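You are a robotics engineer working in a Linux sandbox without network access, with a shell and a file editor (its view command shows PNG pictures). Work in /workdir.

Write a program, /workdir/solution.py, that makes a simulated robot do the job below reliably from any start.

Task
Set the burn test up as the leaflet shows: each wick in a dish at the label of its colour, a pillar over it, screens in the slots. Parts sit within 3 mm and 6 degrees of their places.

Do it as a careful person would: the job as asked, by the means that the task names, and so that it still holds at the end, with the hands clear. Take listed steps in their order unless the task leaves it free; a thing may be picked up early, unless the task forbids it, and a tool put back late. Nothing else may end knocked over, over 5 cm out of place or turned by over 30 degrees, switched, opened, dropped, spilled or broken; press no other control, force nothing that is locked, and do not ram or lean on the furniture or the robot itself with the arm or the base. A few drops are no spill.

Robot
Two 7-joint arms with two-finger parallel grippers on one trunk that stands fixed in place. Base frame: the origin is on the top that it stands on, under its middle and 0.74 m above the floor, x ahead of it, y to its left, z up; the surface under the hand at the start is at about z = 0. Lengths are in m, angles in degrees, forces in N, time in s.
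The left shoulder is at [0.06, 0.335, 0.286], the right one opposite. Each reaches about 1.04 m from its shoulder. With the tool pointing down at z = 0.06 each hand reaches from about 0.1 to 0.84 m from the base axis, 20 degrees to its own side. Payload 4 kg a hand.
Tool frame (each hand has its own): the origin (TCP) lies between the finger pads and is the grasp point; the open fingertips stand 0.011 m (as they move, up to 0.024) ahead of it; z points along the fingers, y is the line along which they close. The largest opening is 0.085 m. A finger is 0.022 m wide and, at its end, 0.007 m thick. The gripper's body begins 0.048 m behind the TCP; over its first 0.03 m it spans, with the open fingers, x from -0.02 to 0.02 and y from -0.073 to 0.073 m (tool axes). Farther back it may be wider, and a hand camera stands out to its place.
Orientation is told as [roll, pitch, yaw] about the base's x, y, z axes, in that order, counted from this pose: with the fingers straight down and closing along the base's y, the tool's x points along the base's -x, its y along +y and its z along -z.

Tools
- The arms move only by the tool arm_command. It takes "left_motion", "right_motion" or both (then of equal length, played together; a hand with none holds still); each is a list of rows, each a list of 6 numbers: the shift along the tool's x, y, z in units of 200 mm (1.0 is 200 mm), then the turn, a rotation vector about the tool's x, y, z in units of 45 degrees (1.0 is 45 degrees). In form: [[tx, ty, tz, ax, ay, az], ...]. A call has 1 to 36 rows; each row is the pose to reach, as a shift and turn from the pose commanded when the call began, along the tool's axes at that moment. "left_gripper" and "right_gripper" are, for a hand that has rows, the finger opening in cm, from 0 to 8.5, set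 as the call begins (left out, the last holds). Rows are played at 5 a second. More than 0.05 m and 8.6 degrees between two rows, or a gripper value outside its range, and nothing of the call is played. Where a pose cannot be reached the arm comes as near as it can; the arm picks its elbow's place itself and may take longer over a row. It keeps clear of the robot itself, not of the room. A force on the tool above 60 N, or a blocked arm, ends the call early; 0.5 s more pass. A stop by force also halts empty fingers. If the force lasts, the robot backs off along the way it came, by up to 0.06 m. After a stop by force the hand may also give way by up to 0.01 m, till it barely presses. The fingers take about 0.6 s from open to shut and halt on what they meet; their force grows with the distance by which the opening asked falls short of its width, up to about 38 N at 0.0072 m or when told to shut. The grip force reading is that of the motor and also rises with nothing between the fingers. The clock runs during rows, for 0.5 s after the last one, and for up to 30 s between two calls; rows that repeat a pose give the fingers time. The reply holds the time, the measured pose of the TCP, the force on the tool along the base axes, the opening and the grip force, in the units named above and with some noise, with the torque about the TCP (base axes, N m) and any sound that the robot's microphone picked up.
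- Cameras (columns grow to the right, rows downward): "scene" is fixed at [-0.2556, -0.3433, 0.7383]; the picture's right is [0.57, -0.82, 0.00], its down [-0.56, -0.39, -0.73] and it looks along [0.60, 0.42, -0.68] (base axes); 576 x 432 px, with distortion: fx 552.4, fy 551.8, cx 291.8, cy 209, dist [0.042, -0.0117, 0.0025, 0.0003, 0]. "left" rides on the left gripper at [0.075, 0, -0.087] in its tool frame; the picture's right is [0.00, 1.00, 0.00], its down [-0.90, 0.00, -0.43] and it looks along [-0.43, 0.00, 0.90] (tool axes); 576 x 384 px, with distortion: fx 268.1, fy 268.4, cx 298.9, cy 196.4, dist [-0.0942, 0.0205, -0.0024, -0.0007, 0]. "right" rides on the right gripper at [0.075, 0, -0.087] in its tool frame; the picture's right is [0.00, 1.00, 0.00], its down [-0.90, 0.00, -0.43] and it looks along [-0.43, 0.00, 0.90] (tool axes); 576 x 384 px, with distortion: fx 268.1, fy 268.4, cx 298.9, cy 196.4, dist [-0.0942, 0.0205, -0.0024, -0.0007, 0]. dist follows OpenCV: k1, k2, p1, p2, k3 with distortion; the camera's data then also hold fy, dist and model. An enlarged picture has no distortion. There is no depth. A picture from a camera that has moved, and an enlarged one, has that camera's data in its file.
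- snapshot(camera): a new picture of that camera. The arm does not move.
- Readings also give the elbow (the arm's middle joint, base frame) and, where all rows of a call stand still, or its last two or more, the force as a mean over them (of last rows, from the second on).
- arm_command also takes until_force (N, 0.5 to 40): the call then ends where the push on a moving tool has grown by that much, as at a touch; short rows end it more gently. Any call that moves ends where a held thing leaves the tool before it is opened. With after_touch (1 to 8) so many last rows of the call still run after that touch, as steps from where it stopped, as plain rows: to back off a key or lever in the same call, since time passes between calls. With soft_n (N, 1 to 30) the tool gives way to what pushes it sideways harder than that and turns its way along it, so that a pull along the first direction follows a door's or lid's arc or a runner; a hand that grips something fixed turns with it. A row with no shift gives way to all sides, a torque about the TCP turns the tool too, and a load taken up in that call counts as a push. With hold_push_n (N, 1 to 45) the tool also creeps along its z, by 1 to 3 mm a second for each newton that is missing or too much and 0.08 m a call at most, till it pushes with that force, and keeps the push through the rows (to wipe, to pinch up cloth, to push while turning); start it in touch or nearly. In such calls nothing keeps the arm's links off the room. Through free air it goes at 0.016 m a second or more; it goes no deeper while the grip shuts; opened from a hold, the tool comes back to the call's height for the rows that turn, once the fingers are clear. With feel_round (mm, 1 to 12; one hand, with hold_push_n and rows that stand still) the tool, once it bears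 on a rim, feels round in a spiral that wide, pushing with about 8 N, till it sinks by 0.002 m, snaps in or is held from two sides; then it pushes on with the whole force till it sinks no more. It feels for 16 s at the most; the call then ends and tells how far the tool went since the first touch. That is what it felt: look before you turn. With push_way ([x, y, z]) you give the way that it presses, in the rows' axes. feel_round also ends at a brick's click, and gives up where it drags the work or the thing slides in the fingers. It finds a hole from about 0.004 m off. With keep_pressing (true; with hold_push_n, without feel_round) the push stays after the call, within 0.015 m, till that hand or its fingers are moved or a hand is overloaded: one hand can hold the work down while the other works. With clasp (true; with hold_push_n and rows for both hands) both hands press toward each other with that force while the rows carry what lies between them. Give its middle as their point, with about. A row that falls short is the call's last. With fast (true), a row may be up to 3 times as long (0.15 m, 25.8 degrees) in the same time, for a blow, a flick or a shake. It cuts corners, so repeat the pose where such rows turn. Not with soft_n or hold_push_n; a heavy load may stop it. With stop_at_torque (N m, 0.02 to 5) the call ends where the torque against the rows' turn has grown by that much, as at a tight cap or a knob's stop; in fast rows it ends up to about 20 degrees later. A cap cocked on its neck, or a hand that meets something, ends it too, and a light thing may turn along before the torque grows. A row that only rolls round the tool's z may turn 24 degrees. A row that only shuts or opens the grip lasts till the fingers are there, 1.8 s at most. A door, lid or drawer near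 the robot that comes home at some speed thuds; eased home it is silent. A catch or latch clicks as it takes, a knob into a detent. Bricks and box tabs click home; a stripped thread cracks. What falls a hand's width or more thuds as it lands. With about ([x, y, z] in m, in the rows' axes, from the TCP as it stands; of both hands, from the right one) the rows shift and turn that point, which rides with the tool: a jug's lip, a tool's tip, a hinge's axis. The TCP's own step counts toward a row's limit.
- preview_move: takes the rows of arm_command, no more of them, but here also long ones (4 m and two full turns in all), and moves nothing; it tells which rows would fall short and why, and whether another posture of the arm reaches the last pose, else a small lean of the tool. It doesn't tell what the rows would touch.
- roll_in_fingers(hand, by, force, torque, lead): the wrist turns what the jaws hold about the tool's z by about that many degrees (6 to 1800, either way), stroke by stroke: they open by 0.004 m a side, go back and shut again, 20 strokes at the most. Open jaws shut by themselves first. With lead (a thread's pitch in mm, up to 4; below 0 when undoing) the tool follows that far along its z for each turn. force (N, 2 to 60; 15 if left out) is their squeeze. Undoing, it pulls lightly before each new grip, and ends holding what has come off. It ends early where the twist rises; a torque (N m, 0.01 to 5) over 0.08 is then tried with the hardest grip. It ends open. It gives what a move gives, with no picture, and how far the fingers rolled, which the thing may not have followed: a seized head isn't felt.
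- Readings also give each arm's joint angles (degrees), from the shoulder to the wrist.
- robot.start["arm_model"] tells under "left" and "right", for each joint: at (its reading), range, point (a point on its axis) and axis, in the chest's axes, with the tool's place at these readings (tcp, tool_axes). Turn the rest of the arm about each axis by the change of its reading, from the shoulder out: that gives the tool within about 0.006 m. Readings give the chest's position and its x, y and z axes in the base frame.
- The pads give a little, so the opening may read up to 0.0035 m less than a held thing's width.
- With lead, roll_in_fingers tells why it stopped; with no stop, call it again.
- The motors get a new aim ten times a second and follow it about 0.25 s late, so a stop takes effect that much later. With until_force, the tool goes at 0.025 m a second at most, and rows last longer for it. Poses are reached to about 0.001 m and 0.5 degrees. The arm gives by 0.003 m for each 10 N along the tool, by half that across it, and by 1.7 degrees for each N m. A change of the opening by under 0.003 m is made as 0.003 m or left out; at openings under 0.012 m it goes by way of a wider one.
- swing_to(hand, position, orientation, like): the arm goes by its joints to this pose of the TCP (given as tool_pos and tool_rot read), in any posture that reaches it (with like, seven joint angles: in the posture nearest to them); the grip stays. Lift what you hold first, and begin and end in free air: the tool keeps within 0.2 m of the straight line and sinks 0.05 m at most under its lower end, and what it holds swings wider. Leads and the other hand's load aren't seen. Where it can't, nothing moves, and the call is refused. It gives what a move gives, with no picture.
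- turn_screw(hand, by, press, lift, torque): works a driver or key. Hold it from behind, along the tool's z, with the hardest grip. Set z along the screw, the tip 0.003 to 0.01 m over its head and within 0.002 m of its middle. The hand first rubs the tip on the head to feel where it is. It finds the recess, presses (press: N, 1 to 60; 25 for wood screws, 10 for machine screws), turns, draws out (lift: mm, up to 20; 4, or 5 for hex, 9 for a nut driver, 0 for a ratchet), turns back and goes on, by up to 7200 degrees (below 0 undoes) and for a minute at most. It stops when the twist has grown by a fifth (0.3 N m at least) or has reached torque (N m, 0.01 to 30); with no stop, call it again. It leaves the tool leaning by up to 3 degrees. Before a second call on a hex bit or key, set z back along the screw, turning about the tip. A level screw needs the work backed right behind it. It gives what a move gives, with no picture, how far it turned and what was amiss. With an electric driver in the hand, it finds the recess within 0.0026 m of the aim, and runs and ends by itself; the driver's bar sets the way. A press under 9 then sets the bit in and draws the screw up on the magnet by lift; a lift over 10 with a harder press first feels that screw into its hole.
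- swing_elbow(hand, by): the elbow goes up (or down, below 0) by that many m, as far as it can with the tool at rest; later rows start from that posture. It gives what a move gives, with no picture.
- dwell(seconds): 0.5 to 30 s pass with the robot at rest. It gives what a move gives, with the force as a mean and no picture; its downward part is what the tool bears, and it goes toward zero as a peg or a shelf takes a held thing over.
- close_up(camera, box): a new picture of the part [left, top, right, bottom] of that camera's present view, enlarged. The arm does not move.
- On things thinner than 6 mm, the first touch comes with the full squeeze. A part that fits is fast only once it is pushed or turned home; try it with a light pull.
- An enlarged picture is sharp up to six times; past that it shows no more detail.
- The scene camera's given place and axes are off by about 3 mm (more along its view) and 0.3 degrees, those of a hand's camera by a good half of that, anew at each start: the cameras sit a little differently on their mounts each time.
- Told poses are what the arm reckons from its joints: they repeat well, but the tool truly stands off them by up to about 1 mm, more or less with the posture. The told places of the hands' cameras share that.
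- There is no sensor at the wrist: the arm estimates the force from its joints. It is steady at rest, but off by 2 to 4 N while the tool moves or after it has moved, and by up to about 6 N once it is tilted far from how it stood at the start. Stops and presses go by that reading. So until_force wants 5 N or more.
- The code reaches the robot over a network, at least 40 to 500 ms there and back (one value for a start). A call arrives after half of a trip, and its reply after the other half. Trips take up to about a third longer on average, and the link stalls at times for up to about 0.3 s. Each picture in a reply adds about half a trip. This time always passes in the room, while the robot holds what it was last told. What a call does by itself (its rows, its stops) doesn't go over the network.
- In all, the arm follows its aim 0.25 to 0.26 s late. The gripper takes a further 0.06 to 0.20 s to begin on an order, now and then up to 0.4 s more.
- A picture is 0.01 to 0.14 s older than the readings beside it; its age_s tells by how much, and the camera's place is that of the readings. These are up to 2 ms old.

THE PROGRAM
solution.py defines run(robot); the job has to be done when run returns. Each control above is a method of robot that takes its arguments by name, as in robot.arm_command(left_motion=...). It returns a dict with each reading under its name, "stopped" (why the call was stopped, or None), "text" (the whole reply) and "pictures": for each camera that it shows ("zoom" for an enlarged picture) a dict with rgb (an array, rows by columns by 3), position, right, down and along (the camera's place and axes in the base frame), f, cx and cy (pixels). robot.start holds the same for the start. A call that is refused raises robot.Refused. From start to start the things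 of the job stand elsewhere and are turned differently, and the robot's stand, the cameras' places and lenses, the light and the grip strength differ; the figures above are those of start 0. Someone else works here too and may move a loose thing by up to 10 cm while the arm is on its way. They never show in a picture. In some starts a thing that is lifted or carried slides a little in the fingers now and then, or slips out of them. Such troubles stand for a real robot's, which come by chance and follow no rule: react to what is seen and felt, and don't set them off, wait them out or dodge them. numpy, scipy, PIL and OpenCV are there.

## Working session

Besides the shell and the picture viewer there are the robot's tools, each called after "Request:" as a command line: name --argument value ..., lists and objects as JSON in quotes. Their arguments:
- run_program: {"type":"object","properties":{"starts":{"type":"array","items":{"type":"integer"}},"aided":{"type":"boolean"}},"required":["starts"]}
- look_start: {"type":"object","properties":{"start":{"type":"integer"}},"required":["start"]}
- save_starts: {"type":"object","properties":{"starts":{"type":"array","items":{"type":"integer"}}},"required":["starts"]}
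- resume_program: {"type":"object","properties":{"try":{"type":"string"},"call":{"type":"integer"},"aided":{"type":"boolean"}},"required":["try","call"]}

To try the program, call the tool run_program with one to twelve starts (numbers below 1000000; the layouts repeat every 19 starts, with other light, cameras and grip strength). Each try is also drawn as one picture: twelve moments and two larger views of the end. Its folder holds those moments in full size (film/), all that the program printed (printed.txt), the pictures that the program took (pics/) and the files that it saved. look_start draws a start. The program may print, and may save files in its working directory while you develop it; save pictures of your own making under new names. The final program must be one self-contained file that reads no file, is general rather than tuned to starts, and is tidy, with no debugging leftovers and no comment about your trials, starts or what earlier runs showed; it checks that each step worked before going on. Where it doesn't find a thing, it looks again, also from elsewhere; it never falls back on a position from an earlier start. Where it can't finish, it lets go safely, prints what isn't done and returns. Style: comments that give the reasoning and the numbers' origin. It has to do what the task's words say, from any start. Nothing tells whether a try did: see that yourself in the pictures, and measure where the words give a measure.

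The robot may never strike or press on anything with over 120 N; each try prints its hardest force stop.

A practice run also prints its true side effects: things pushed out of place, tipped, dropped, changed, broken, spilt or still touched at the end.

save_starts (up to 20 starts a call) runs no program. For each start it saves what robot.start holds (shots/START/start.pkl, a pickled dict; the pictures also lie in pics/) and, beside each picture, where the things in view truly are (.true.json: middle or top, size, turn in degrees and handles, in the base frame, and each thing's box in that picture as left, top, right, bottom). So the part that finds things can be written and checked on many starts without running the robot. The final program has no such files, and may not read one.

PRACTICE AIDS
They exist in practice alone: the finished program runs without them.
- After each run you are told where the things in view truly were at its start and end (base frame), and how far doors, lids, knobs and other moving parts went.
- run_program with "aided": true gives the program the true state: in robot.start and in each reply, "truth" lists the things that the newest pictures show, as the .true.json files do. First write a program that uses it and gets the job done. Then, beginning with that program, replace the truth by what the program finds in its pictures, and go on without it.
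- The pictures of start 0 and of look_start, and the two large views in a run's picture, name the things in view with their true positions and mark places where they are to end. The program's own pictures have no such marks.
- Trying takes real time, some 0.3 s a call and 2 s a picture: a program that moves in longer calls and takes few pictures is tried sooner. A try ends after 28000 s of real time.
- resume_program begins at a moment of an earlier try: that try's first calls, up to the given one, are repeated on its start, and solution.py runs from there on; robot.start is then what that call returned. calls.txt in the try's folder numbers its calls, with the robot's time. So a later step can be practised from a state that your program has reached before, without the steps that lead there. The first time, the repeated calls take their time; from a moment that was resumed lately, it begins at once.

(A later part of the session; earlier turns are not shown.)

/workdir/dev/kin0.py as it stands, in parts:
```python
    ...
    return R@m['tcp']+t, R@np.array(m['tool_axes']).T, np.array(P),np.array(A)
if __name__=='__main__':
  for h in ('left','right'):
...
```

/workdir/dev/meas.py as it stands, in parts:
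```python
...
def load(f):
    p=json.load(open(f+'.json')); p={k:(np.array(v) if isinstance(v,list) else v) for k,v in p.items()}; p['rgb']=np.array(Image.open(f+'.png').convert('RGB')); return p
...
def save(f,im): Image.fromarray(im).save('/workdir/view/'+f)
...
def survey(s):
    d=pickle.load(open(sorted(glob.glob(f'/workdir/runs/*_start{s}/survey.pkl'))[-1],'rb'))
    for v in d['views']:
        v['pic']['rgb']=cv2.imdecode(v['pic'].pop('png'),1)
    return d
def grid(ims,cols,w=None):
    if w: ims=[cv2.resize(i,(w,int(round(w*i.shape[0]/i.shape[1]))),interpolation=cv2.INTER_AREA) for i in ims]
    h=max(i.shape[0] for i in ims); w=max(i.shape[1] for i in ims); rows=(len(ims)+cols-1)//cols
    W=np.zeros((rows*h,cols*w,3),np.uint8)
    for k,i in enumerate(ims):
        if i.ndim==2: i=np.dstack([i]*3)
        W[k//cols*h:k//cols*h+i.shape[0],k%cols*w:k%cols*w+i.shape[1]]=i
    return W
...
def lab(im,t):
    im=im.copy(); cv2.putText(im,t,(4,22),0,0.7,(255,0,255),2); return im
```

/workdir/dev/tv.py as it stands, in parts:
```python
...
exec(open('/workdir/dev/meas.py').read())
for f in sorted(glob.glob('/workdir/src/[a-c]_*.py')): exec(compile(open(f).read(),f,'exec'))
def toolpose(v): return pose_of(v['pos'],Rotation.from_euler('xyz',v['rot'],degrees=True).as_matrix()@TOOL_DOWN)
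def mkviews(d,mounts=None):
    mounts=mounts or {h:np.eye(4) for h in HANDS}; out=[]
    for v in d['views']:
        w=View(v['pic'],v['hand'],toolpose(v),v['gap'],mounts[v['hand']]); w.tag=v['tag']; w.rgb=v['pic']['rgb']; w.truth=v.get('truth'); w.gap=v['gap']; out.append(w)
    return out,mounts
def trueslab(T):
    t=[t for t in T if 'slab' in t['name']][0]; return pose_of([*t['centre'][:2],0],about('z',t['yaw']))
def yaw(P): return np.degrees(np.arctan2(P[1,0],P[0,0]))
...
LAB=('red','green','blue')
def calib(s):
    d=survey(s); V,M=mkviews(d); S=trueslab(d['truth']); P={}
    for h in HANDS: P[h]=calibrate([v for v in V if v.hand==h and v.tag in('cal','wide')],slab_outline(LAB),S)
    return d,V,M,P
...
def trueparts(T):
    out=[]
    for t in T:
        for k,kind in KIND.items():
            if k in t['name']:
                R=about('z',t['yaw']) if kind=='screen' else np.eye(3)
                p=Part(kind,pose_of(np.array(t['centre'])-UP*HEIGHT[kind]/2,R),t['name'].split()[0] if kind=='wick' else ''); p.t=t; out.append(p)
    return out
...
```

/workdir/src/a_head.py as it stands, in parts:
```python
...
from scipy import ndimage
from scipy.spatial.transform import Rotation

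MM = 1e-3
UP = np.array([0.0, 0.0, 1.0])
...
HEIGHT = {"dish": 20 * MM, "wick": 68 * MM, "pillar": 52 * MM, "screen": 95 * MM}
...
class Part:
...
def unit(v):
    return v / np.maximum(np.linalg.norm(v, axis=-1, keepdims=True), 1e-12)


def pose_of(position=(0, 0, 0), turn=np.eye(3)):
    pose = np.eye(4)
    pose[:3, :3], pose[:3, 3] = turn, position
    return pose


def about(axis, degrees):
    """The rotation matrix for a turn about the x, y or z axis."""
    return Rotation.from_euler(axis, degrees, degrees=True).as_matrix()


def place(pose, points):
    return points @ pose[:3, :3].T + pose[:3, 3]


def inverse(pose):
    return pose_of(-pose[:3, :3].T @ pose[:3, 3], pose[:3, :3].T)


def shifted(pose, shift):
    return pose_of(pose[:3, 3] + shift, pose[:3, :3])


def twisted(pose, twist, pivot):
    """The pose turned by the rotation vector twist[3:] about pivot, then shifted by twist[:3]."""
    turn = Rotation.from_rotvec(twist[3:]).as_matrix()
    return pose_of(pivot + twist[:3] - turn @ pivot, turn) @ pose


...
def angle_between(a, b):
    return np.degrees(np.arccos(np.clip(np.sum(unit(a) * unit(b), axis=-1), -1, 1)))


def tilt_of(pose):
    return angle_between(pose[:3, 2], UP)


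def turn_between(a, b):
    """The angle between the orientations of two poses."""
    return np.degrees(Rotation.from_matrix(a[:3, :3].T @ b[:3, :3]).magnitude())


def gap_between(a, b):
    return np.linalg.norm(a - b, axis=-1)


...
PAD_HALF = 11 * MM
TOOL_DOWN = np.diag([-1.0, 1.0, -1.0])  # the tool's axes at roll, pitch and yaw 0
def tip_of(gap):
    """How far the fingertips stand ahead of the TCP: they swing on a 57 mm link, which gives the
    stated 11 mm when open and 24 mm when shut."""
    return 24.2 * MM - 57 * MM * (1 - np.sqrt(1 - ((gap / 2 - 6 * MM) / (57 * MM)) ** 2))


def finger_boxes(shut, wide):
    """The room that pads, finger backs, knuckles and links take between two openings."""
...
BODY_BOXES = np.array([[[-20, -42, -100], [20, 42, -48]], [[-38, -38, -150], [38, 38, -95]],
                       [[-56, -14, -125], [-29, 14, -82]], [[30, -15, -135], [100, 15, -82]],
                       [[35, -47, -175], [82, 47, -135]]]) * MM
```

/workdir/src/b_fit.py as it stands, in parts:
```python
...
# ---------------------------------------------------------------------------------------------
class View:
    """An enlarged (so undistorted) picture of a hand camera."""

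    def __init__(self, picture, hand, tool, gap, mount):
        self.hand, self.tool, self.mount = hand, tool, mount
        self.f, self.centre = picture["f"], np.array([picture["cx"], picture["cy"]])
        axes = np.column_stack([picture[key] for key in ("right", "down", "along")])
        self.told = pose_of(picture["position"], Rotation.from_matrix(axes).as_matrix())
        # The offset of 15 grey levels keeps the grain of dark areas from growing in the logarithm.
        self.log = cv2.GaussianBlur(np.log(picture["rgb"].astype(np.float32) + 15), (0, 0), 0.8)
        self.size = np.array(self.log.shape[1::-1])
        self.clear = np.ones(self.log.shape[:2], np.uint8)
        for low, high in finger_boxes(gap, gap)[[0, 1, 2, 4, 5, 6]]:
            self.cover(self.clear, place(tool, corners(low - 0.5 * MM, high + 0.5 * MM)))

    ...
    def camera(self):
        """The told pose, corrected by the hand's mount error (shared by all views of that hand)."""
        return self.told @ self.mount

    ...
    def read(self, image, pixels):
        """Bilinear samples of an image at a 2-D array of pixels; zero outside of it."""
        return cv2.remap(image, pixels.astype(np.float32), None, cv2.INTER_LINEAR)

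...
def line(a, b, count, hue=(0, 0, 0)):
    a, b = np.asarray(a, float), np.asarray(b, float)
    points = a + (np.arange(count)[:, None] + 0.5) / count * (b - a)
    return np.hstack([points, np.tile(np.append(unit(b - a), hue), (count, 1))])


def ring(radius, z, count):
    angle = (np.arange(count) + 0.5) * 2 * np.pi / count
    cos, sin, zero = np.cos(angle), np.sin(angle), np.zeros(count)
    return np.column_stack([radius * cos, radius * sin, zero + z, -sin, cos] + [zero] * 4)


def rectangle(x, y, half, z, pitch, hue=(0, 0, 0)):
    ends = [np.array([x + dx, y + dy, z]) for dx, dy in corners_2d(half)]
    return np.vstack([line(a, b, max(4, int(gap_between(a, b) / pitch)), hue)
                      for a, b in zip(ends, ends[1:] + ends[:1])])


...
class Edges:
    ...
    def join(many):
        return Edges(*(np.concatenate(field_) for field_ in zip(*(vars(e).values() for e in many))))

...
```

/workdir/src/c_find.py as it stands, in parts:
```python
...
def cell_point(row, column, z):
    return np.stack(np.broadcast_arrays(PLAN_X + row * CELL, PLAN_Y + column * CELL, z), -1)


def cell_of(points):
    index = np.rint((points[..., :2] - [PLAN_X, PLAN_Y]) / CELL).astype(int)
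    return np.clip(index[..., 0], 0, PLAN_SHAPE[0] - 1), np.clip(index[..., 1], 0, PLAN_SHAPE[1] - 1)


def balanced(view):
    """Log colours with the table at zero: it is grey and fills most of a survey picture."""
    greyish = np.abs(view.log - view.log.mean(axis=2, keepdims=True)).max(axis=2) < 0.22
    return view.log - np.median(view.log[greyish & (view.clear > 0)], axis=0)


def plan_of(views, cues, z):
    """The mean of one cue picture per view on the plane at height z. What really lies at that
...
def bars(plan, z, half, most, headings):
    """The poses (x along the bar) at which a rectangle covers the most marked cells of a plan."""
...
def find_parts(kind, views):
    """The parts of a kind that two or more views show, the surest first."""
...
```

```bash
cd /workdir; cat > src/d_room.py <<'E'


# ---------------------------------------------------------------------------------------------
# What the arms have to keep off
# ---------------------------------------------------------------------------------------------
BOARD_HALF, RACK_HALF, RACK_TOP = np.array([120, 80]) * MM, np.array([47, 11]) * MM, 27 * MM
WOOD = np.array([0.24, 0.19])  # log R/G and log G/B of the boards, against the table
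# The leaflet is a wedge whose face leans back by 0.53 of its height. A wall may be right behind it.
LEAFLET_HALF, LEAFLET_TOP, LEAFLET_DEPTH, LEAFLET_LEAN = 0.21, 0.265, 0.19, 0.53
FAR_LIMIT, RIGHT_LIMIT = 0.6, -0.43  # the survey shows no more of the table than this
LINK_R = 50 * MM


def chain(points, radius, pitch):
    """Spheres [x, y, z, radius] along the lines that join the points."""
    runs = [np.linspace(a, b, int(gap_between(a, b) / pitch) + 2) for a, b in itertools.pairwise(np.array(points))]
    return np.pad(np.vstack(runs), ((0, 0), (0, 1)), constant_values=radius)


# The robot's middle post (foot, bracket, pole), as the hand cameras show it.
POST = np.vstack([chain([(0, 0, 0), (0, 0, 0.04)], 0.055, 0.02), chain([(-0.1, 0, 0.097), (0.06, 0, 0.097)], 0.035, 0.02),
                  chain([(0, 0, 0.11), (-0.155, 0, 0.75)], 0.025, 0.025)])


def hull(kind):
    """Points all over a part, closer to one another than a finger is wide."""
    half, top = HALF[kind], HEIGHT[kind]
    if kind == "screen":
        return np.vstack([line((-half, 0, z), (half, 0, z), 16) for z in np.linspace(0, top, 8)])[:, :3]
    if kind == "wick":
        return np.vstack([ring(half, 0, 12)[:, :3], np.linspace(0, top, 15)[:, None] * UP])
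    return np.vstack([ring(half, z, 24) for z in np.linspace(0, top, 4)])[:, :3]


HULLS = {kind: hull(kind) for kind in HALF}


def spheres_of(part):
    return np.pad(place(part.pose, HULLS[part.kind]), ((0, 0), (0, 1)), constant_values=STEM_R)


def footprint(pose, half):
    """The cells of the plan under a rectangle."""
    cells = place(inverse(pose), cell_point(*np.indices(PLAN_SHAPE), 0))
    return np.all(np.abs(cells[..., :2]) < half, axis=-1)


def grown(mask, distance):
    """A mask widened by a distance; a negative one narrows it."""
    if distance < 0:
        return ~grown(~mask, -distance)
    return cv2.distanceTransform((~mask).astype(np.uint8), cv2.DIST_L2, 5) * CELL <= distance


class Room:
    """The heights of boards, slab and cloths over the table, the leaflet and the walls."""

    def __init__(self, views, slab):
        colours = [balanced(view) for view in views]
        plan = plan_of(views, colours, 0)
        # The leaflet's foot is a long straight step from grey to white; its frame has y toward the robot.
        white = np.clip(plan.mean(axis=2) / 0.25, 0, 1)
        step = np.clip(np.roll(white, -3, axis=0) - np.roll(white, 3, axis=0), 0, 0.6) / 0.6
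        feet = bars(step, 0, np.array([LEAFLET_HALF, CELL]), 1, range(60, 121))
        self.leaflet = feet[0] if feet else pose_of((FAR_LIMIT, 0, 0), about("z", 90))
        wood = gap_between(-np.diff(plan_of(views, colours, BOARD_TOP), axis=2), WOOD) < 0.13
        self.boards = np.zeros(PLAN_SHAPE, bool)
        for board in bars(wood, 0, BOARD_HALF, 2, range(0, 180, 3)):
            self.boards |= footprint(board, BOARD_HALF + CELL)
        # Cloth is what else is coloured and, unlike any part, over 70 mm wide; its corners go with it.
        coloured = (np.ptp(plan, axis=2) > 0.2) & ~self.boards & ~footprint(slab, SLAB_HALF + 10 * MM)
        coloured = grown(grown(coloured, 12 * MM), -12 * MM)
        self.cloth = coloured & grown(grown(coloured, -35 * MM), 90 * MM)
        self.racks = np.zeros(PLAN_SHAPE, bool)
        self.furnish(slab, [])

    def furnish(self, slab, loose):
        """Updates the heights with the slab's place and with what the loose parts tell."""
        for part in loose:
            if part.kind == "pillar":
                self.cloth &= ~footprint(pose_of(part.middle), 45 * MM)
            if part.kind == "screen" and tilt_of(part.pose) < 6:
                self.racks |= footprint(part.pose, RACK_HALF)
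        # One picture tells no heights of cloth: it is taken for a heap up to 0.13 m high.
        heap = np.minimum(ndimage.distance_transform_edt(self.cloth) * CELL * 1.2, 0.13)
        self.heights = np.max([heap, self.boards * BOARD_TOP, self.racks * RACK_TOP,
                               footprint(slab, SLAB_HALF + CELL) * SLAB_TOP], axis=0)

    def clearance(self, points):
        """How far points are from all of that; below zero they are inside."""
        along, ahead, height = np.moveaxis(place(inverse(self.leaflet), points), -1, 0)
        return np.min([height - self.heights[cell_of(points)], ahead + LEAFLET_DEPTH, points[..., 1] - RIGHT_LIMIT,
                       np.max([(ahead + LEAFLET_LEAN * height) / np.hypot(1, LEAFLET_LEAN),
                               np.abs(along) - LEAFLET_HALF, height - LEAFLET_TOP], axis=0)], axis=0)
E
sed -i 's#src/\[a-c\]_#src/[a-f]_#' dev/tv.py
cat > dev/g2.py <<'E'
exec(open('dev/tv.py').read())
ims=[]
for s in range(19):
    d=survey(s); V,M=mkviews(d); W=[v for v in V if v.tag=='wide']; S=trueslab(d['truth']); t0=time.time()
    R=Room(W,S); R.furnish(S,[p for p in trueparts(d['truth'])])
    t=[t for t in d['truth'] if 'leaflet' in t['name']][0]; T=pose_of([*t['centre'][:2],0],about('z',t['yaw']+180)); 
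    print(s,(place(inverse(T),R.leaflet[:3,3])*1000-[0,96.5,0]).round(),round(yaw(R.leaflet)-t['yaw']-180),'%.1fs'%(time.time()-t0))
    pl=plan_of(W,[balanced(v) for v in W],0.0)
    im=np.clip(np.exp(pl)*110,0,255).astype(np.uint8)
    for m,c in ((R.boards,(0,255,255)),(R.cloth,(255,0,0)),(R.racks,(0,0,255))):
        im[m&~grown(m,-3*MM)]=c
    ims.append(lab(np.ascontiguousarray(im[::-1,::-1]),str(s)))
save('a.png',grid(ims,4,400))
E
python3 dev/g2.py
```

```text
0 [-0.  4.  0.] -1 1.7s
1 [-3.  2.  0.] 0 1.5s
2 [-1.  0.  0.] 0 1.5s
3 [-2. -2.  0.] 1 1.5s
4 [1. 2. 0.] 0 1.6s
5 [-1. -2.  0.] 0 1.6s
6 [5. 1. 0.] 0 1.6s
7 [ 6. -1.  0.] -1 1.6s
8 [-0. -2.  0.] -1 1.6s
9 [ 2. -3.  0.] -1 1.6s
10 [-5.  1.  0.] 0 1.5s
11 [ 5. -1.  0.] 0 1.6s
12 [1. 1. 0.] 0 1.6s
13 [-2. -1.  0.] -1 1.6s
14 [-0. -1.  0.] 0 1.6s
15 [ 1. -1.  0.] -1 1.5s
16 [ 3. -2.  0.] -1 1.5s
17 [4. 1. 0.] -1 1.5s
18 [-0. -0.  0.] 0 1.6s
```

View /workdir/view/a.png

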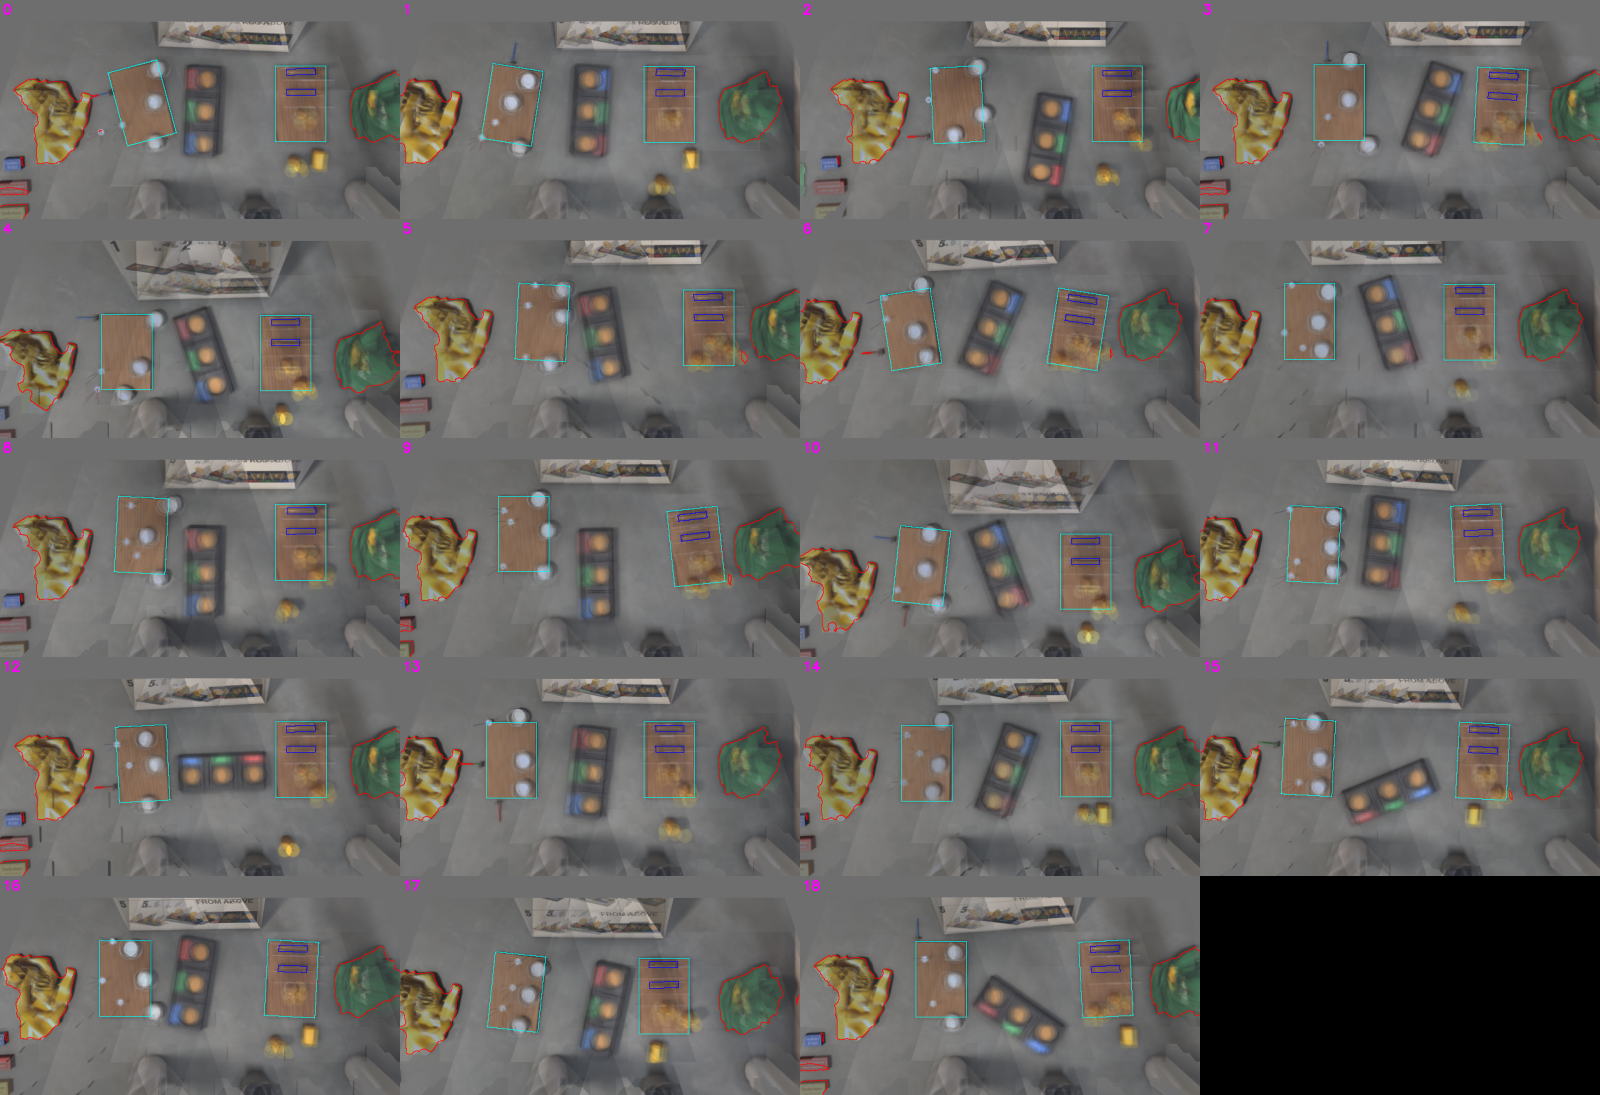

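```bash
cd /workdir; cat > src/e_arm.py <<'E'


# ---------------------------------------------------------------------------------------------
# An arm: a model of its joints, and the calls that move it
# ---------------------------------------------------------------------------------------------
# Joint angles within which rows are followed without the elbow swinging out: well inside the
# stated ranges, and 12 degrees or more from the straight wrist.
JOINT_LOW, JOINT_HIGH = np.array([-165, -115, -60, 20, -140, 12, -140]), np.array([165, 115, 60, 142, 140, 110, 140])
WIDE_BOX = [110, 0, 488, 252]  # all of a hand camera's view that lies ahead of the fingers


class Trouble(Exception):
    """A step did not work. The job looks at the table again and goes on from what it finds."""


def split(start, goals, step, turn):
    """Poses from start through the goals, at most that step and turn apart."""
    poses = []
    for a, b in itertools.pairwise([start, *goals]):
        twist = np.append(b[:3, 3] - a[:3, 3], Rotation.from_matrix(b[:3, :3] @ a[:3, :3].T).as_rotvec())
        count = int(max(np.linalg.norm(twist[:3]) / step, turn_between(a, b) / turn)) + 1
        poses += [twisted(a, twist * (i + 1) / count, a[:3, 3]) for i in range(count)]
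    return poses


def camera_of(picture):
    axes = np.column_stack([picture[key] for key in ("right", "down", "along")])
    return pose_of(picture["position"], Rotation.from_matrix(axes).as_matrix())


class Arm:
    def __init__(self, robot, hand):
        self.robot, self.hand = robot, hand
        start, model = robot.start, robot.start["arm_model"][hand]
        chest = pose_of(start["chest position"], np.transpose(start["chest axes"]))
        self.model_at, self.model_points = np.array(model["at"]), place(chest, np.array(model["point"]))
        self.model_axes = unit(np.array(model["axis"]) @ chest[:3, :3].T)
        self.model_tool = chest @ pose_of(model["tcp"], Rotation.from_matrix(np.transpose(model["tool_axes"])).as_matrix())
        self.read(start)
        self.aim = self.tool
        self.lens = start["pictures"][hand]
        self.eye, self.mount = inverse(self.tool) @ camera_of(self.lens), np.eye(4)

    def read(self, reply):
        turn = Rotation.from_euler("xyz", reply[f"{self.hand}_tool_rot"], degrees=True).as_matrix()
        self.tool = pose_of(reply[f"{self.hand}_tool_pos"], turn @ TOOL_DOWN)
        self.joints, self.gap = np.array(reply[f"{self.hand}_joint angles"]), reply[f"{self.hand}_finger_gap"]

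    # The model
    def forward(self, joints):
        """The tool's pose, and a point and the direction of each joint's axis."""
        moved, points, axes = np.eye(4), [], []
        for point, axis, angle in zip(self.model_points, self.model_axes, np.radians(joints - self.model_at)):
            points.append(place(moved, point))
            axes.append(moved[:3, :3] @ axis)
            turn = cv2.Rodrigues(axis * angle)[0]
            moved = moved @ pose_of(point - turn @ point, turn)
        return moved @ self.model_tool, np.array(points), np.array(axes)

    def toward(self, joints, pose):
        """The joints after a short way to a pose. Like the robot, it moves them least."""
        for _ in range(2):
            tool, points, axes = self.forward(joints)
            slopes = np.hstack([np.cross(axes, tool[:3, 3] - points), axes])
            miss = np.append(pose[:3, 3] - tool[:3, 3], cv2.Rodrigues(pose[:3, :3] @ tool[:3, :3].T)[0])
            joints = joints + np.degrees(slopes @ np.linalg.solve(slopes.T @ slopes + 1e-6 * np.eye(6), miss))
        return joints

    def posture(self, pose):
        """The joints for a pose with the elbow up, over the line from shoulder to wrist, or None."""
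        shoulder, elbow, wrist = self.model_points[[1, 3, 5]]
        upper, fore = gap_between(shoulder, elbow), gap_between(elbow, wrist)
        reach = pose[:3, 3] - gap_between(wrist, self.model_tool[:3, 3]) * pose[:3, 2] - shoulder
        bend = np.arccos(np.clip((reach @ reach - upper ** 2 - fore ** 2) / (2 * upper * fore), -1, 1))
        heading = np.arctan2(reach[1], reach[0])
        pitch = np.arctan2(np.hypot(*reach[:2]), reach[2]) - np.arctan2(fore * np.sin(bend), upper + fore * np.cos(bend))
        forearm = Rotation.from_euler("ZY", [heading, pitch + bend]).as_matrix()
        hand = Rotation.from_matrix(forearm.T @ pose[:3, :3] @ np.diag([-1, -1, 1])).as_euler("ZYZ")
        # The two arms are mirror images, so their rolling joints count opposite ways.
        side = -self.model_axes[0, 2]
        joints = np.degrees([-side * heading, pitch, 0, bend, side * hand[0], hand[1], side * hand[2]])
        return self.toward(joints, pose) if self.allows(joints) else None

    @staticmethod
    def allows(joints):
        return np.all((joints > JOINT_LOW) & (joints < JOINT_HIGH))

    def links(self, joints):
        """Spheres over the upper arm, the forearm and the wrist."""
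        return chain(self.forward(joints)[1][[1, 3, 5, 6]], LINK_R, 0.04)

    def column(self):
        return chain([self.model_points[0] * [1, 1, 0], self.model_points[1]], LINK_R + 5 * MM, 0.03)

    def spheres(self):
        """The arm as it stands, for the other one to keep off; 80 mm holds the hand and its camera."""
        hand = chain(place(self.tool, np.array([(0, 0, -0.03), (0.03, 0, -0.14)])), 0.08, 0.04)
        return np.vstack([self.links(self.joints), hand])

    # The robot
    def follow(self, goals, step=0.035, turn=7.0, **options):
        """Moves the tool through poses in straight lines. Returns why it was stopped, or None."""
        poses, stopped = split(self.aim, goals, step, turn), None
        while poses and not stopped:
            batch, poses = poses[:36], poses[36:]
            rows = [np.append(way[:3, 3] / 0.2, Rotation.from_matrix(way[:3, :3]).as_rotvec(degrees=True) / 45).tolist()
                    for way in inverse(self.aim) @ batch]
            reply = self.robot.arm_command(**{f"{self.hand}_motion": rows}, **options)
            self.read(reply)
            # Rows count from the pose last commanded, unless the arm did not get there.
            stopped, self.aim = reply["stopped"], batch[-1]
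            if not stopped and (gap_between(self.tool[:3, 3], self.aim[:3, 3]) > 8 * MM or turn_between(self.tool, self.aim) > 4):
                stopped = "it fell short"
            if stopped:
                self.aim = self.tool
        return stopped

    def move(self, goals, **options):
        stopped = self.follow(goals, **options)
        if stopped:
            raise Trouble(f"the {self.hand} arm was stopped: {stopped}")

    def grip(self, opening):
        """Sets the fingers. They need up to 0.4 s to begin and 0.6 s to move; rows last 0.2 s."""
        self.follow([self.aim] * 4, **{f"{self.hand}_gripper": 100 * opening})

    def swing(self, pose, like):
        turn = Rotation.from_matrix(pose[:3, :3] @ TOOL_DOWN).as_euler("xyz", degrees=True)
        reply = self.robot.swing_to(hand=self.hand, position=pose[:3, 3].tolist(), orientation=turn.tolist(), like=like.tolist())
        self.read(reply)
        self.aim = self.tool if reply["stopped"] else pose
        if reply["stopped"]:
            raise Trouble(f"the {self.hand} arm was stopped: {reply['stopped']}")

    def look(self, points=None):
        """An enlarged picture that holds these points, or the wide one."""
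        box = WIDE_BOX
        if points is not None:
            local = place(inverse(self.tool @ self.eye), points)
            pixels = self.lens["f"] * local[:, :2] / np.maximum(local[:, 2:], 0.02) + [self.lens["cx"], self.lens["cy"]]
            size = np.array(self.lens["rgb"].shape[1::-1])
            # Enlarging by over six adds nothing.
            half = size / 2 * np.clip(np.max((np.ptp(pixels, axis=0) + 16) / size), 1 / 6, 0.8)
            middle = np.clip((pixels.min(axis=0) + pixels.max(axis=0)) / 2, half, size - half)
            box = np.rint([*(middle - half), *(middle + half)]).astype(int).tolist()
        picture = self.robot.close_up(camera=self.hand, box=box)["pictures"]["zoom"]
        return View(picture, self.hand, camera_of(picture) @ inverse(self.eye), self.gap, self.mount)
E
python3 - <<'E'
s=open('/workdir/src/e_arm.py').read()
cam='''def camera_of(picture):
    axes = np.column_stack([picture[key] for key in ("right", "down", "along")])
    return pose_of(picture["position"], Rotation.from_matrix(axes).as_matrix())


'''
s=s.replace(cam,''); open('/workdir/src/e_arm.py','w').write(s)
b=open('/workdir/src/b_fit.py').read()
b=b.replace('class View:',cam+'class View:')
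b=b.replace('''        axes = np.column_stack([picture[key] for key in ("right", "down", "along")])
        self.told = pose_of(picture["position"], Rotation.from_matrix(axes).as_matrix())
''','''        self.told = camera_of(picture)
''')
open('/workdir/src/b_fit.py','w').write(b)
E
cat > src/f_plan.py <<'E'


# ---------------------------------------------------------------------------------------------
# Planning how a part gets to its place
# ---------------------------------------------------------------------------------------------
@dataclass
class Grip:
    """Openings: to go round the part, to hold it, and the part's width. lowest is the height of the
    pads' lowest corner over the part's foot, for a standing and for a lying part."""
    wide: float
    shut: float
    width: float
    lowest: tuple


# 7 mm to each side leaves room for errors; 4 mm under the width squeezes with about 20 N. The pads
# stay 1.5 mm over the slab with a dish and 6 mm over the dish with a pillar. A wick or a screen is
# held by its top 25 to 30 mm; a lying wick nearer to its tab, where the stem is clear of the ground.
GRIPS = {"dish": Grip(68 * MM, 50 * MM, 54 * MM, (10.5 * MM, 10.5 * MM)),
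         "wick": Grip(18 * MM, 0, 2.7 * MM, (44 * MM, 23 * MM)),
         "pillar": Grip(52 * MM, 34 * MM, 38 * MM, (26 * MM, 19 * MM)),
         "screen": Grip(18 * MM, 0, 3 * MM, (65 * MM, 65 * MM))}
HOVER = 50 * MM  # this far back along the tool, the camera has the part in the middle of its picture
FLOOR = 1 * MM  # kept under the fingertips
# Kept round each box of the hand (pads, finger backs, knuckles, links, twice; the body) and the arm.
BOX_MARGINS, LINK_MARGIN = np.array([0.5, 0.5, 2, 3] * 2 + [6] * len(BODY_BOXES)) * MM, 12 * MM
BOX_GRID = np.array(list(itertools.product((0, 0.5, 1), repeat=3)))
PADS = [0, 4]


def lies(pose):
    return tilt_of(pose) > 55


def backed(tool, distance=HOVER):
    return shifted(tool, -distance * tool[:3, 2])


def spun(pose, kind):
    """The poses that look the same, as the part is round or, a screen, alike on both sides."""
    return [pose @ pose_of(turn=about("z", spin)) for spin in range(0, 360, 180 if kind == "screen" else 15)]


def hand_boxes(shut, wide):
    return np.concatenate([finger_boxes(shut, wide), BODY_BOXES])


def box_points(boxes):
    return boxes[:, :1] + BOX_GRID * np.diff(boxes, axis=1)


def box_distances(boxes, points):
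    outside = np.maximum(np.maximum(boxes[:, :1] - points, points - boxes[:, 1:]), 0)
    return np.linalg.norm(outside, axis=2)


def grasp_of(room, kind, pose, lean):
    """The tool's pose in the part's frame, or None. The fingers close along the part's y; the tool
    leans by lean about that line, and the part's axis runs through the end of the pads."""
    grip = GRIPS[kind]
    tip, turn = tip_of(grip.width), TOOL_DOWN @ about("y", -lean)
    lowest = grip.lowest[int(lies(pose))]
    square_end = lowest + PAD_HALF * (abs(turn[2, 0]) + abs(turn[2, 2]))
    grasp = pose_of(square_end * UP - (tip - PAD_HALF) * turn[:, 2], turn)
    # Where the ground is in the way, the tool rises in the plane of the pads.
    pads = box_points(finger_boxes(grip.shut, grip.wide)[PADS])
    rise = pose[2, :3] * [1, 0, 1]
    if np.linalg.norm(rise) < 0.8:
        return None
    grasp = shifted(grasp, rise / (rise @ rise) * max(FLOOR - room.clearance(place(pose @ grasp, pads)).min(), 0))
    # A grip on under 6 mm of the part's length would be a hinge.
    axis = place(inverse(grasp), np.arange(0, HEIGHT[kind], 0.5 * MM)[:, None] * UP)
    held = box_distances(np.array([[[-PAD_HALF, -1, tip - 38 * MM], [PAD_HALF, 1, tip]]]), axis) == 0
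    return grasp if held.sum() * 0.5 * MM >= 6 * MM else None


@dataclass
class Plan:
    """source and target are the part's poses, spun so that the same grasp fits both."""
    arm: Arm
    part: Part
    goal: Part
    lean: float
    source: np.ndarray
    target: np.ndarray
    grasp: np.ndarray
    carry: list = None


class Space:
    """The room with all that stands in it, as one arm has to mind it."""

    def __init__(self, room, arm, other, parts):
        self.room, self.arm = room, arm
        self.things = np.vstack([POST, other.column(), other.spheres(), *map(spheres_of, parts)])
        self.near_hand = np.vstack([self.things, arm.column()])

    def spare(self, tool, joints, boxes):
        """The least clearance of hand and arm beyond their margins."""
        to_room = self.room.clearance(place(tool, box_points(boxes))).min(axis=1) - BOX_MARGINS
        # Pads are meant to come close to the ground.
        to_room[PADS] = np.where(to_room[PADS] > 0, 1, to_room[PADS])
        local = place(inverse(tool), self.near_hand[:, :3])
        near = gap_between(local, -0.08 * UP) < 0.16 + self.near_hand[:, 3]
        to_things = (box_distances(boxes, local[near]) - self.near_hand[near, 3]).min(axis=1, initial=1) - BOX_MARGINS
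        links = self.arm.links(joints)[:, :3]
        to_links = min(self.room.clearance(links).min(), (cdist(links, self.things[:, :3]) - self.things[:, 3]).min())
        return min(to_room.min(), to_things.min(), to_links - LINK_R - LINK_MARGIN)

    def load_spare(self, kind, pose):
        points = place(pose, HULLS[kind])
        return min(self.room.clearance(points).min(), (cdist(points, self.near_hand[:, :3]) - self.near_hand[:, 3]).min())

    def cost(self, tool, boxes):
        """How awkward a pose is: a tight fit weighs most, then joints near their ends, then lean."""
        joints = self.arm.posture(tool)
        spare = -1 if joints is None else self.spare(tool, joints, boxes)
        if spare < 0:
            return np.inf
        strain = np.sum(((2 * joints - JOINT_LOW - JOINT_HIGH) / (JOINT_HIGH - JOINT_LOW)) ** 6)
        return (4 * max(1 - spare / (12 * MM), 0) ** 2 + strain + 0.1 * abs(joints[6]) / 90
                + 0.5 * (angle_between(tool[:3, 2], -UP) / 45) ** 2)

    def trace(self, joints, goals, boxes):
        """The joints after rows through these poses, or None if that way is not free."""
        for pose in split(self.arm.forward(joints)[0], goals, 0.025, 10):
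            joints = self.arm.toward(joints, pose)
            if not self.arm.allows(joints) or self.spare(pose, joints, boxes) < 0:
                return None
        return joints

    def carry(self, plan, height):
        """Poses that lift the part to that height and take it, level, over its target, or None.
        They follow an even turn of all joints, which keeps them inside their ranges."""
        def levelled(tool):
            return shifted(tool, UP * (height - place(tool @ inverse(plan.grasp), HULLS[plan.part.kind])[:, 2].min()))

        ends = [self.arm.posture(levelled(pose @ plan.grasp)) for pose in (plan.source, plan.target)]
        if any(joints is None for joints in ends):
            return None
        count = int(np.abs(ends[1] - ends[0]).max() / 4) + 2
        poses = [levelled(self.arm.forward(joints)[0]) for joints in np.linspace(*ends, count)]
        # 12 mm allows for a part that hangs a little lower or askew in the fingers.
        free = all(self.load_spare(plan.part.kind, tool @ inverse(plan.grasp)) > 12 * MM for tool in poses)
        return poses if free else None

    def rehearse(self, plan):
        """Whether the whole move is free; it takes the lowest way, as what slips then falls least."""
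        grip, pick, put = GRIPS[plan.part.kind], plan.source @ plan.grasp, plan.target @ plan.grasp
        boxes, first = hand_boxes(grip.shut, grip.wide), self.arm.posture(backed(pick))
        holding = None if first is None else self.trace(first, [pick], boxes)
        for height in np.array([45, 60, 80, 105, 130, 160, 200]) * MM if holding is not None else []:
            plan.carry = self.carry(plan, height)
            if plan.carry and self.trace(holding, [*plan.carry, put, backed(put)], boxes) is not None:
                return True
        return False


LEANS = (0, 15, -15, 30, -30, 45, -45, 55, -55, 65, 75, 90)


def best_plan(spaces, parts, goals):
    """The least awkward way to take one of the parts to a goal of its colour, or None.
    spaces(part) gives each arm's Space without that part."""
    picks, plans = [], []
    for part in parts:
        boxes = hand_boxes(GRIPS[part.kind].shut, GRIPS[part.kind].wide)
        for space, lean in itertools.product(spaces(part), LEANS):
            options = []
            for source in spun(part.pose, part.kind):
                # Steeper than 70 degrees, the hand's body would always be in the table.
                grasp = grasp_of(space.room, part.kind, source, lean) if angle_between(source[:3, :3] @ about("y", lean)[:, 2], UP) < 70 else None
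                if grasp is not None:
                    # A lying part needs more room at its place, so it goes before its neighbours.
                    options.append((space.cost(source @ grasp, boxes) + 3 * (not lies(source)), space, part, lean, source, grasp, boxes))
            picks += sorted(options, key=lambda option: option[0])[:2]
    best, best_cost = None, np.inf
    for cost, space, part, lean, source, grasp, boxes in sorted(picks, key=lambda option: option[0]):
        # No place costs under 0.3 or so: later picks cannot win.
        if cost + 0.3 >= best_cost:
            break
        puts = [(cost + space.cost(target @ grasp, boxes), goal, target)
                for goal in goals if goal.colour == part.colour for target in spun(goal.pose, goal.kind)]
        for total, goal, target in sorted(puts, key=lambda put: put[0])[:4]:
            plan = Plan(space.arm, part, goal, lean, source, target, grasp)
            if total < best_cost and space.rehearse(plan):
                best, best_cost = plan, total
    if best: best.cost = best_cost
    return best
E
sed -i 's/^from scipy.spatial.transform import Rotation/from scipy.spatial.distance import cdist\nfrom scipy.spatial.transform import Rotation/' src/a_head.py
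cat > dev/mkstate.py <<'E'
# perception results per layout, cached for planner tests
exec(open('dev/tv.py').read())
for s in eval(sys.argv[1]):
    d,V,M,P=calib(s); W=[v for v in V if v.tag=='wide']
    parts=[]
    for k,n in (('dish',3),('wick',3),('pillar',3),('screen',2)): parts+=find_parts(k,W)[:n]
    pickle.dump(dict(slab=P['left'],parts=[(p.kind,p.pose,p.colour) for p in parts]),open(f'/tmp/state{s}.pkl','wb'))
E
(python3 dev/mkstate.py "range(0,19,2)" & python3 dev/mkstate.py "range(1,19,2)"; wait); ls /tmp/state*.pkl | wc -l; ls shots
```

```text
19
0
1
10
11
12
13
14
15
16
17
18
2
3
4
5
6
7
8
9
```

```bash
cd /workdir; cat > dev/tplan.py <<'E'
exec(open('dev/tv.py').read())
class FR: pass
def setup(s):
    r=FR(); r.start=pickle.load(open(f'shots/{s}/start.pkl','rb')); A={h:Arm(r,h) for h in HANDS}
    for h,p in (('left',(0.33,0.52,0.36)),('right',(0.36,-0.30,0.36))):
        a=A[h]; a.tool=pose_of(p,about('z',180)@TOOL_DOWN); a.joints=a.posture(a.tool)
    d=survey(s); V,M=mkviews(d); st=pickle.load(open(f'/tmp/state{s}.pkl','rb')); S=st['slab']; parts=[Part(*p) for p in st['parts']]
    R=Room([v for v in V if v.tag=='wide'],S); R.furnish(S,parts)
    return A,R,S,parts
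def seats(S,kind):
    if kind=='screen': return [Part(kind,S@pose_of((x,SLOT_Y,SEATED[kind]),about('z',90))) for x in SLOT_X]
    return [Part(kind,S@pose_of((x,RECESS_Y,SEATED[kind])),c if kind=='wick' else '') for x,c in zip(RECESS_X,LAB)]
if __name__=='__main__':
  for s in eval(sys.argv[1]):
    A,R,S,parts=setup(s); placed=[]; o=[]; t=time.time()
    def spaces(part): return [Space(R,A[h],A[g],[p for p in parts+placed if p is not part]) for h,g in (HANDS,HANDS[::-1])]
    for kind in HALF:
        free=seats(S,kind)
        while free:
            pl=best_plan(spaces,[p for p in parts if p.kind==kind],free)
            if pl is None: o.append('NONE %s %s'%(kind,[(p.middle.round(2).tolist(),round(tilt_of(p.pose))) for p in parts if p.kind==kind])); placed+=free; parts[:]=[p for p in parts if p.kind!=kind]; break
            parts.remove(pl.part); free.remove(pl.goal); placed.append(pl.goal)
            h=place(pl.carry[0]@inverse(pl.grasp),HULLS[kind])[:,2].min()
            o.append('%s%s%s %d c%.1f h%d'%(kind[0],'L' if lies(pl.source) else '',pl.arm.hand[0].upper().replace('L','<').replace('R','>'),pl.lean,pl.cost-3*(not lies(pl.source)),round(h*1000)))
    print(s,' | '.join(o),'%.0fs'%(time.time()-t),flush=True)
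E
export OMP_NUM_THREADS=1 OPENBLAS_NUM_THREADS=1; (python3 dev/tplan.py "range(0,19,2)" >/tmp/o1 2>&1 & python3 dev/tplan.py "range(1,19,2)" > /tmp/o2 2>&1; wait); sort -n /tmp/o1 /tmp/o2
```

```text
0 d< 15 c0.9 h45 | d< 15 c1.0 h45 | d> 15 c1.0 h45 | w< 15 c0.3 h60 | w< 30 c0.5 h60 | NONE wick [([0.38, 0.5, 0.01], 94)] | p< 0 c0.1 h105 | p< 15 c0.3 h105 | NONE pillar [([0.18, -0.2, 0.02], 89)] | s> 0 c0.4 h105 | s> 15 c0.3 h105 9s
1 d< 15 c0.9 h45 | d< 15 c1.0 h45 | d> -30 c1.6 h45 | w< 15 c0.2 h60 | w< 30 c0.6 h60 | NONE wick [([0.51, 0.45, 0.01], 99)] | p< 0 c0.2 h130 | p< 30 c0.5 h160 | NONE pillar [([0.18, -0.11, 0.02], 89)] | s> 0 c0.3 h105 | s> 0 c0.3 h60 6s
2 d< 15 c0.9 h45 | d> 15 c1.0 h45 | d> 15 c1.1 h45 | w< 0 c0.1 h60 | w< 15 c0.2 h60 | NONE wick [([0.24, 0.44, 0.01], 97)] | p< 0 c0.1 h105 | p< 15 c0.3 h105 | p< 15 c0.6 h105 | s> 15 c0.4 h105 | s> 15 c0.4 h105 12s
3 d> 15 c0.8 h45 | d< 15 c0.9 h45 | d< 15 c1.1 h60 | w< 15 c0.3 h60 | w> -15 c0.5 h60 | NONE wick [([0.52, 0.41, 0.01], 99)] | p< 0 c0.1 h80 | p< 0 c0.2 h105 | p< 15 c0.3 h105 | s> 0 c0.3 h105 | s> 15 c0.4 h105 10s
4 d> 15 c1.0 h45 | d> -15 c1.0 h45 | d< 45 c3.3 h45 | w< 30 c0.5 h60 | w< 30 c0.6 h60 | NONE wick [([0.36, 0.54, 0.01], 98)] | p< 15 c0.2 h130 | p< 15 c0.3 h105 | p< 15 c0.5 h105 | s> 15 c0.3 h105 | s> 15 c0.3 h45 8s
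5 d< 15 c0.9 h45 | d< 15 c1.0 h45 | d> -15 c1.1 h45 | w< 15 c0.3 h60 | w< 15 c0.2 h60 | w> -15 c0.3 h60 | p< 0 c0.2 h105 | p< 15 c0.3 h105 | p< 15 c0.5 h105 | s> 15 c0.3 h105 | s> 15 c0.3 h60 11s
6 d< 15 c0.9 h45 | d> -15 c1.0 h45 | d< 30 c1.3 h60 | w< 0 c0.1 h60 | w< 15 c0.2 h60 | NONE wick [([0.26, 0.59, 0.01], 98)] | p< 0 c0.1 h130 | p< 15 c0.2 h105 | p> 15 c0.4 h105 | s> 0 c0.3 h105 | s> 0 c0.3 h105 8s
7 d< 15 c0.9 h45 | d< 15 c1.0 h45 | d> -15 c1.3 h45 | w< 0 c0.1 h60 | w< 15 c0.2 h60 | w< 15 c0.5 h60 | p< 0 c0.1 h130 | p< 15 c0.2 h105 | p> 0 c0.2 h105 | s> 0 c0.3 h105 | s> 0 c0.4 h45 9s
8 d< 15 c0.9 h45 | d> 15 c1.0 h45 | d> -15 c1.2 h45 | w< 15 c0.3 h60 | w> -15 c0.2 h60 | w< 30 c0.6 h105 | p< 0 c0.3 h105 | p< 15 c0.3 h105 | p> 15 c0.4 h60 | s> 0 c0.3 h105 | s> 15 c0.3 h105 11s
9 d< 15 c0.9 h45 | d> -15 c1.0 h45 | d> -15 c1.1 h45 | w< 15 c0.3 h60 | w< 15 c0.3 h60 | w< 30 c0.6 h105 | p< 15 c0.2 h105 | p< 15 c0.4 h105 | p< 30 c0.7 h105 | s> 0 c0.4 h105 | s> 15 c0.3 h105 11s
10 d< 15 c0.9 h60 | d> -15 c1.2 h45 | d> 15 c1.4 h45 | w< 30 c0.5 h60 | NONE wick [([0.11, 0.48, 0.0], 97), ([0.36, 0.55, 0.01], 97)] | p< 15 c0.2 h130 | p< 15 c0.4 h105 | p< 30 c0.6 h105 | s> 15 c0.4 h80 | s> 15 c0.4 h45 7s
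11 d< 15 c0.9 h45 | d< 15 c1.0 h45 | d> -15 c1.0 h45 | w< 0 c0.1 h60 | w< 15 c0.2 h60 | w< 30 c0.5 h60 | p< 0 c0.1 h130 | p< 15 c0.2 h105 | p> 0 c0.3 h105 | s> 0 c0.3 h105 | s> 0 c0.4 h80 9s
12 d< 15 c0.9 h45 | d> -15 c1.0 h45 | d> 30 c1.2 h60 | w< 15 c0.2 h60 | w< 15 c0.2 h60 | NONE wick [([0.26, 0.48, 0.01], 98)] | p< 0 c0.1 h105 | p< 0 c0.4 h105 | p< 15 c0.3 h105 | s> 0 c0.4 h105 | s> 15 c0.3 h130 10s
13 d< 15 c0.9 h45 | d< 15 c1.1 h45 | d> -15 c1.2 h45 | w< 30 c0.6 h60 | NONE wick [([0.19, 0.5, 0.01], 98), ([0.34, 0.59, 0.0], 97)] | p< 0 c0.2 h105 | p< 15 c0.2 h105 | p> 0 c0.2 h105 | s> 0 c0.3 h105 | s> 0 c0.3 h105 8s
14 d< 15 c1.0 h45 | d> -15 c1.0 h45 | d< 30 c1.3 h60 | w< 0 c0.1 h60 | w< 15 c0.2 h60 | w< 30 c0.5 h60 | p< 0 c0.1 h130 | p< 15 c0.2 h105 | NONE pillar [([0.18, -0.15, 0.02], 90)] | s> 0 c0.3 h105 | s> 0 c0.3 h105 8s
15 d< 15 c0.9 h45 | d< 30 c1.2 h45 | d> -15 c1.3 h45 | w< 0 c0.3 h60 | w< 30 c0.7 h60 | NONE wick [([0.4, 0.6, 0.01], 98)] | p< 15 c0.2 h105 | p< 15 c0.5 h105 | NONE pillar [([0.18, -0.05, 0.02], 88)] | s> 0 c0.3 h105 | s> 0 c0.4 h130 6s
16 d< 15 c0.9 h60 | d> 15 c0.9 h45 | d< 15 c1.0 h45 | w< 15 c0.2 h60 | w< 15 c0.5 h60 | w< 30 c0.5 h60 | p< 0 c0.1 h130 | p< 15 c0.2 h105 | NONE pillar [([0.18, -0.17, 0.02], 91)] | s> 0 c0.3 h105 | s> 0 c0.4 h105 8s
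17 d< 15 c0.9 h45 | d> -15 c1.2 h45 | d> -15 c1.3 h45 | w< 15 c0.3 h60 | w< 15 c0.3 h60 | w< 30 c0.6 h60 | p< 0 c0.3 h130 | p< 15 c0.4 h105 | NONE pillar [([0.13, 0.0, 0.02], 90)] | s> 0 c0.3 h105 | s> 0 c0.3 h105 8s
18 d< 15 c0.9 h45 | d> 15 c1.0 h45 | d> -15 c1.0 h45 | w< 15 c0.2 h60 | w> -15 c0.2 h60 | NONE wick [([0.51, 0.44, 0.01], 100)] | p< 15 c0.2 h105 | p< 15 c0.3 h105 | NONE pillar [([0.18, -0.22, 0.02], 88)] | s> 15 c0.3 h45 | s> 15 c0.3 h45 8s
```

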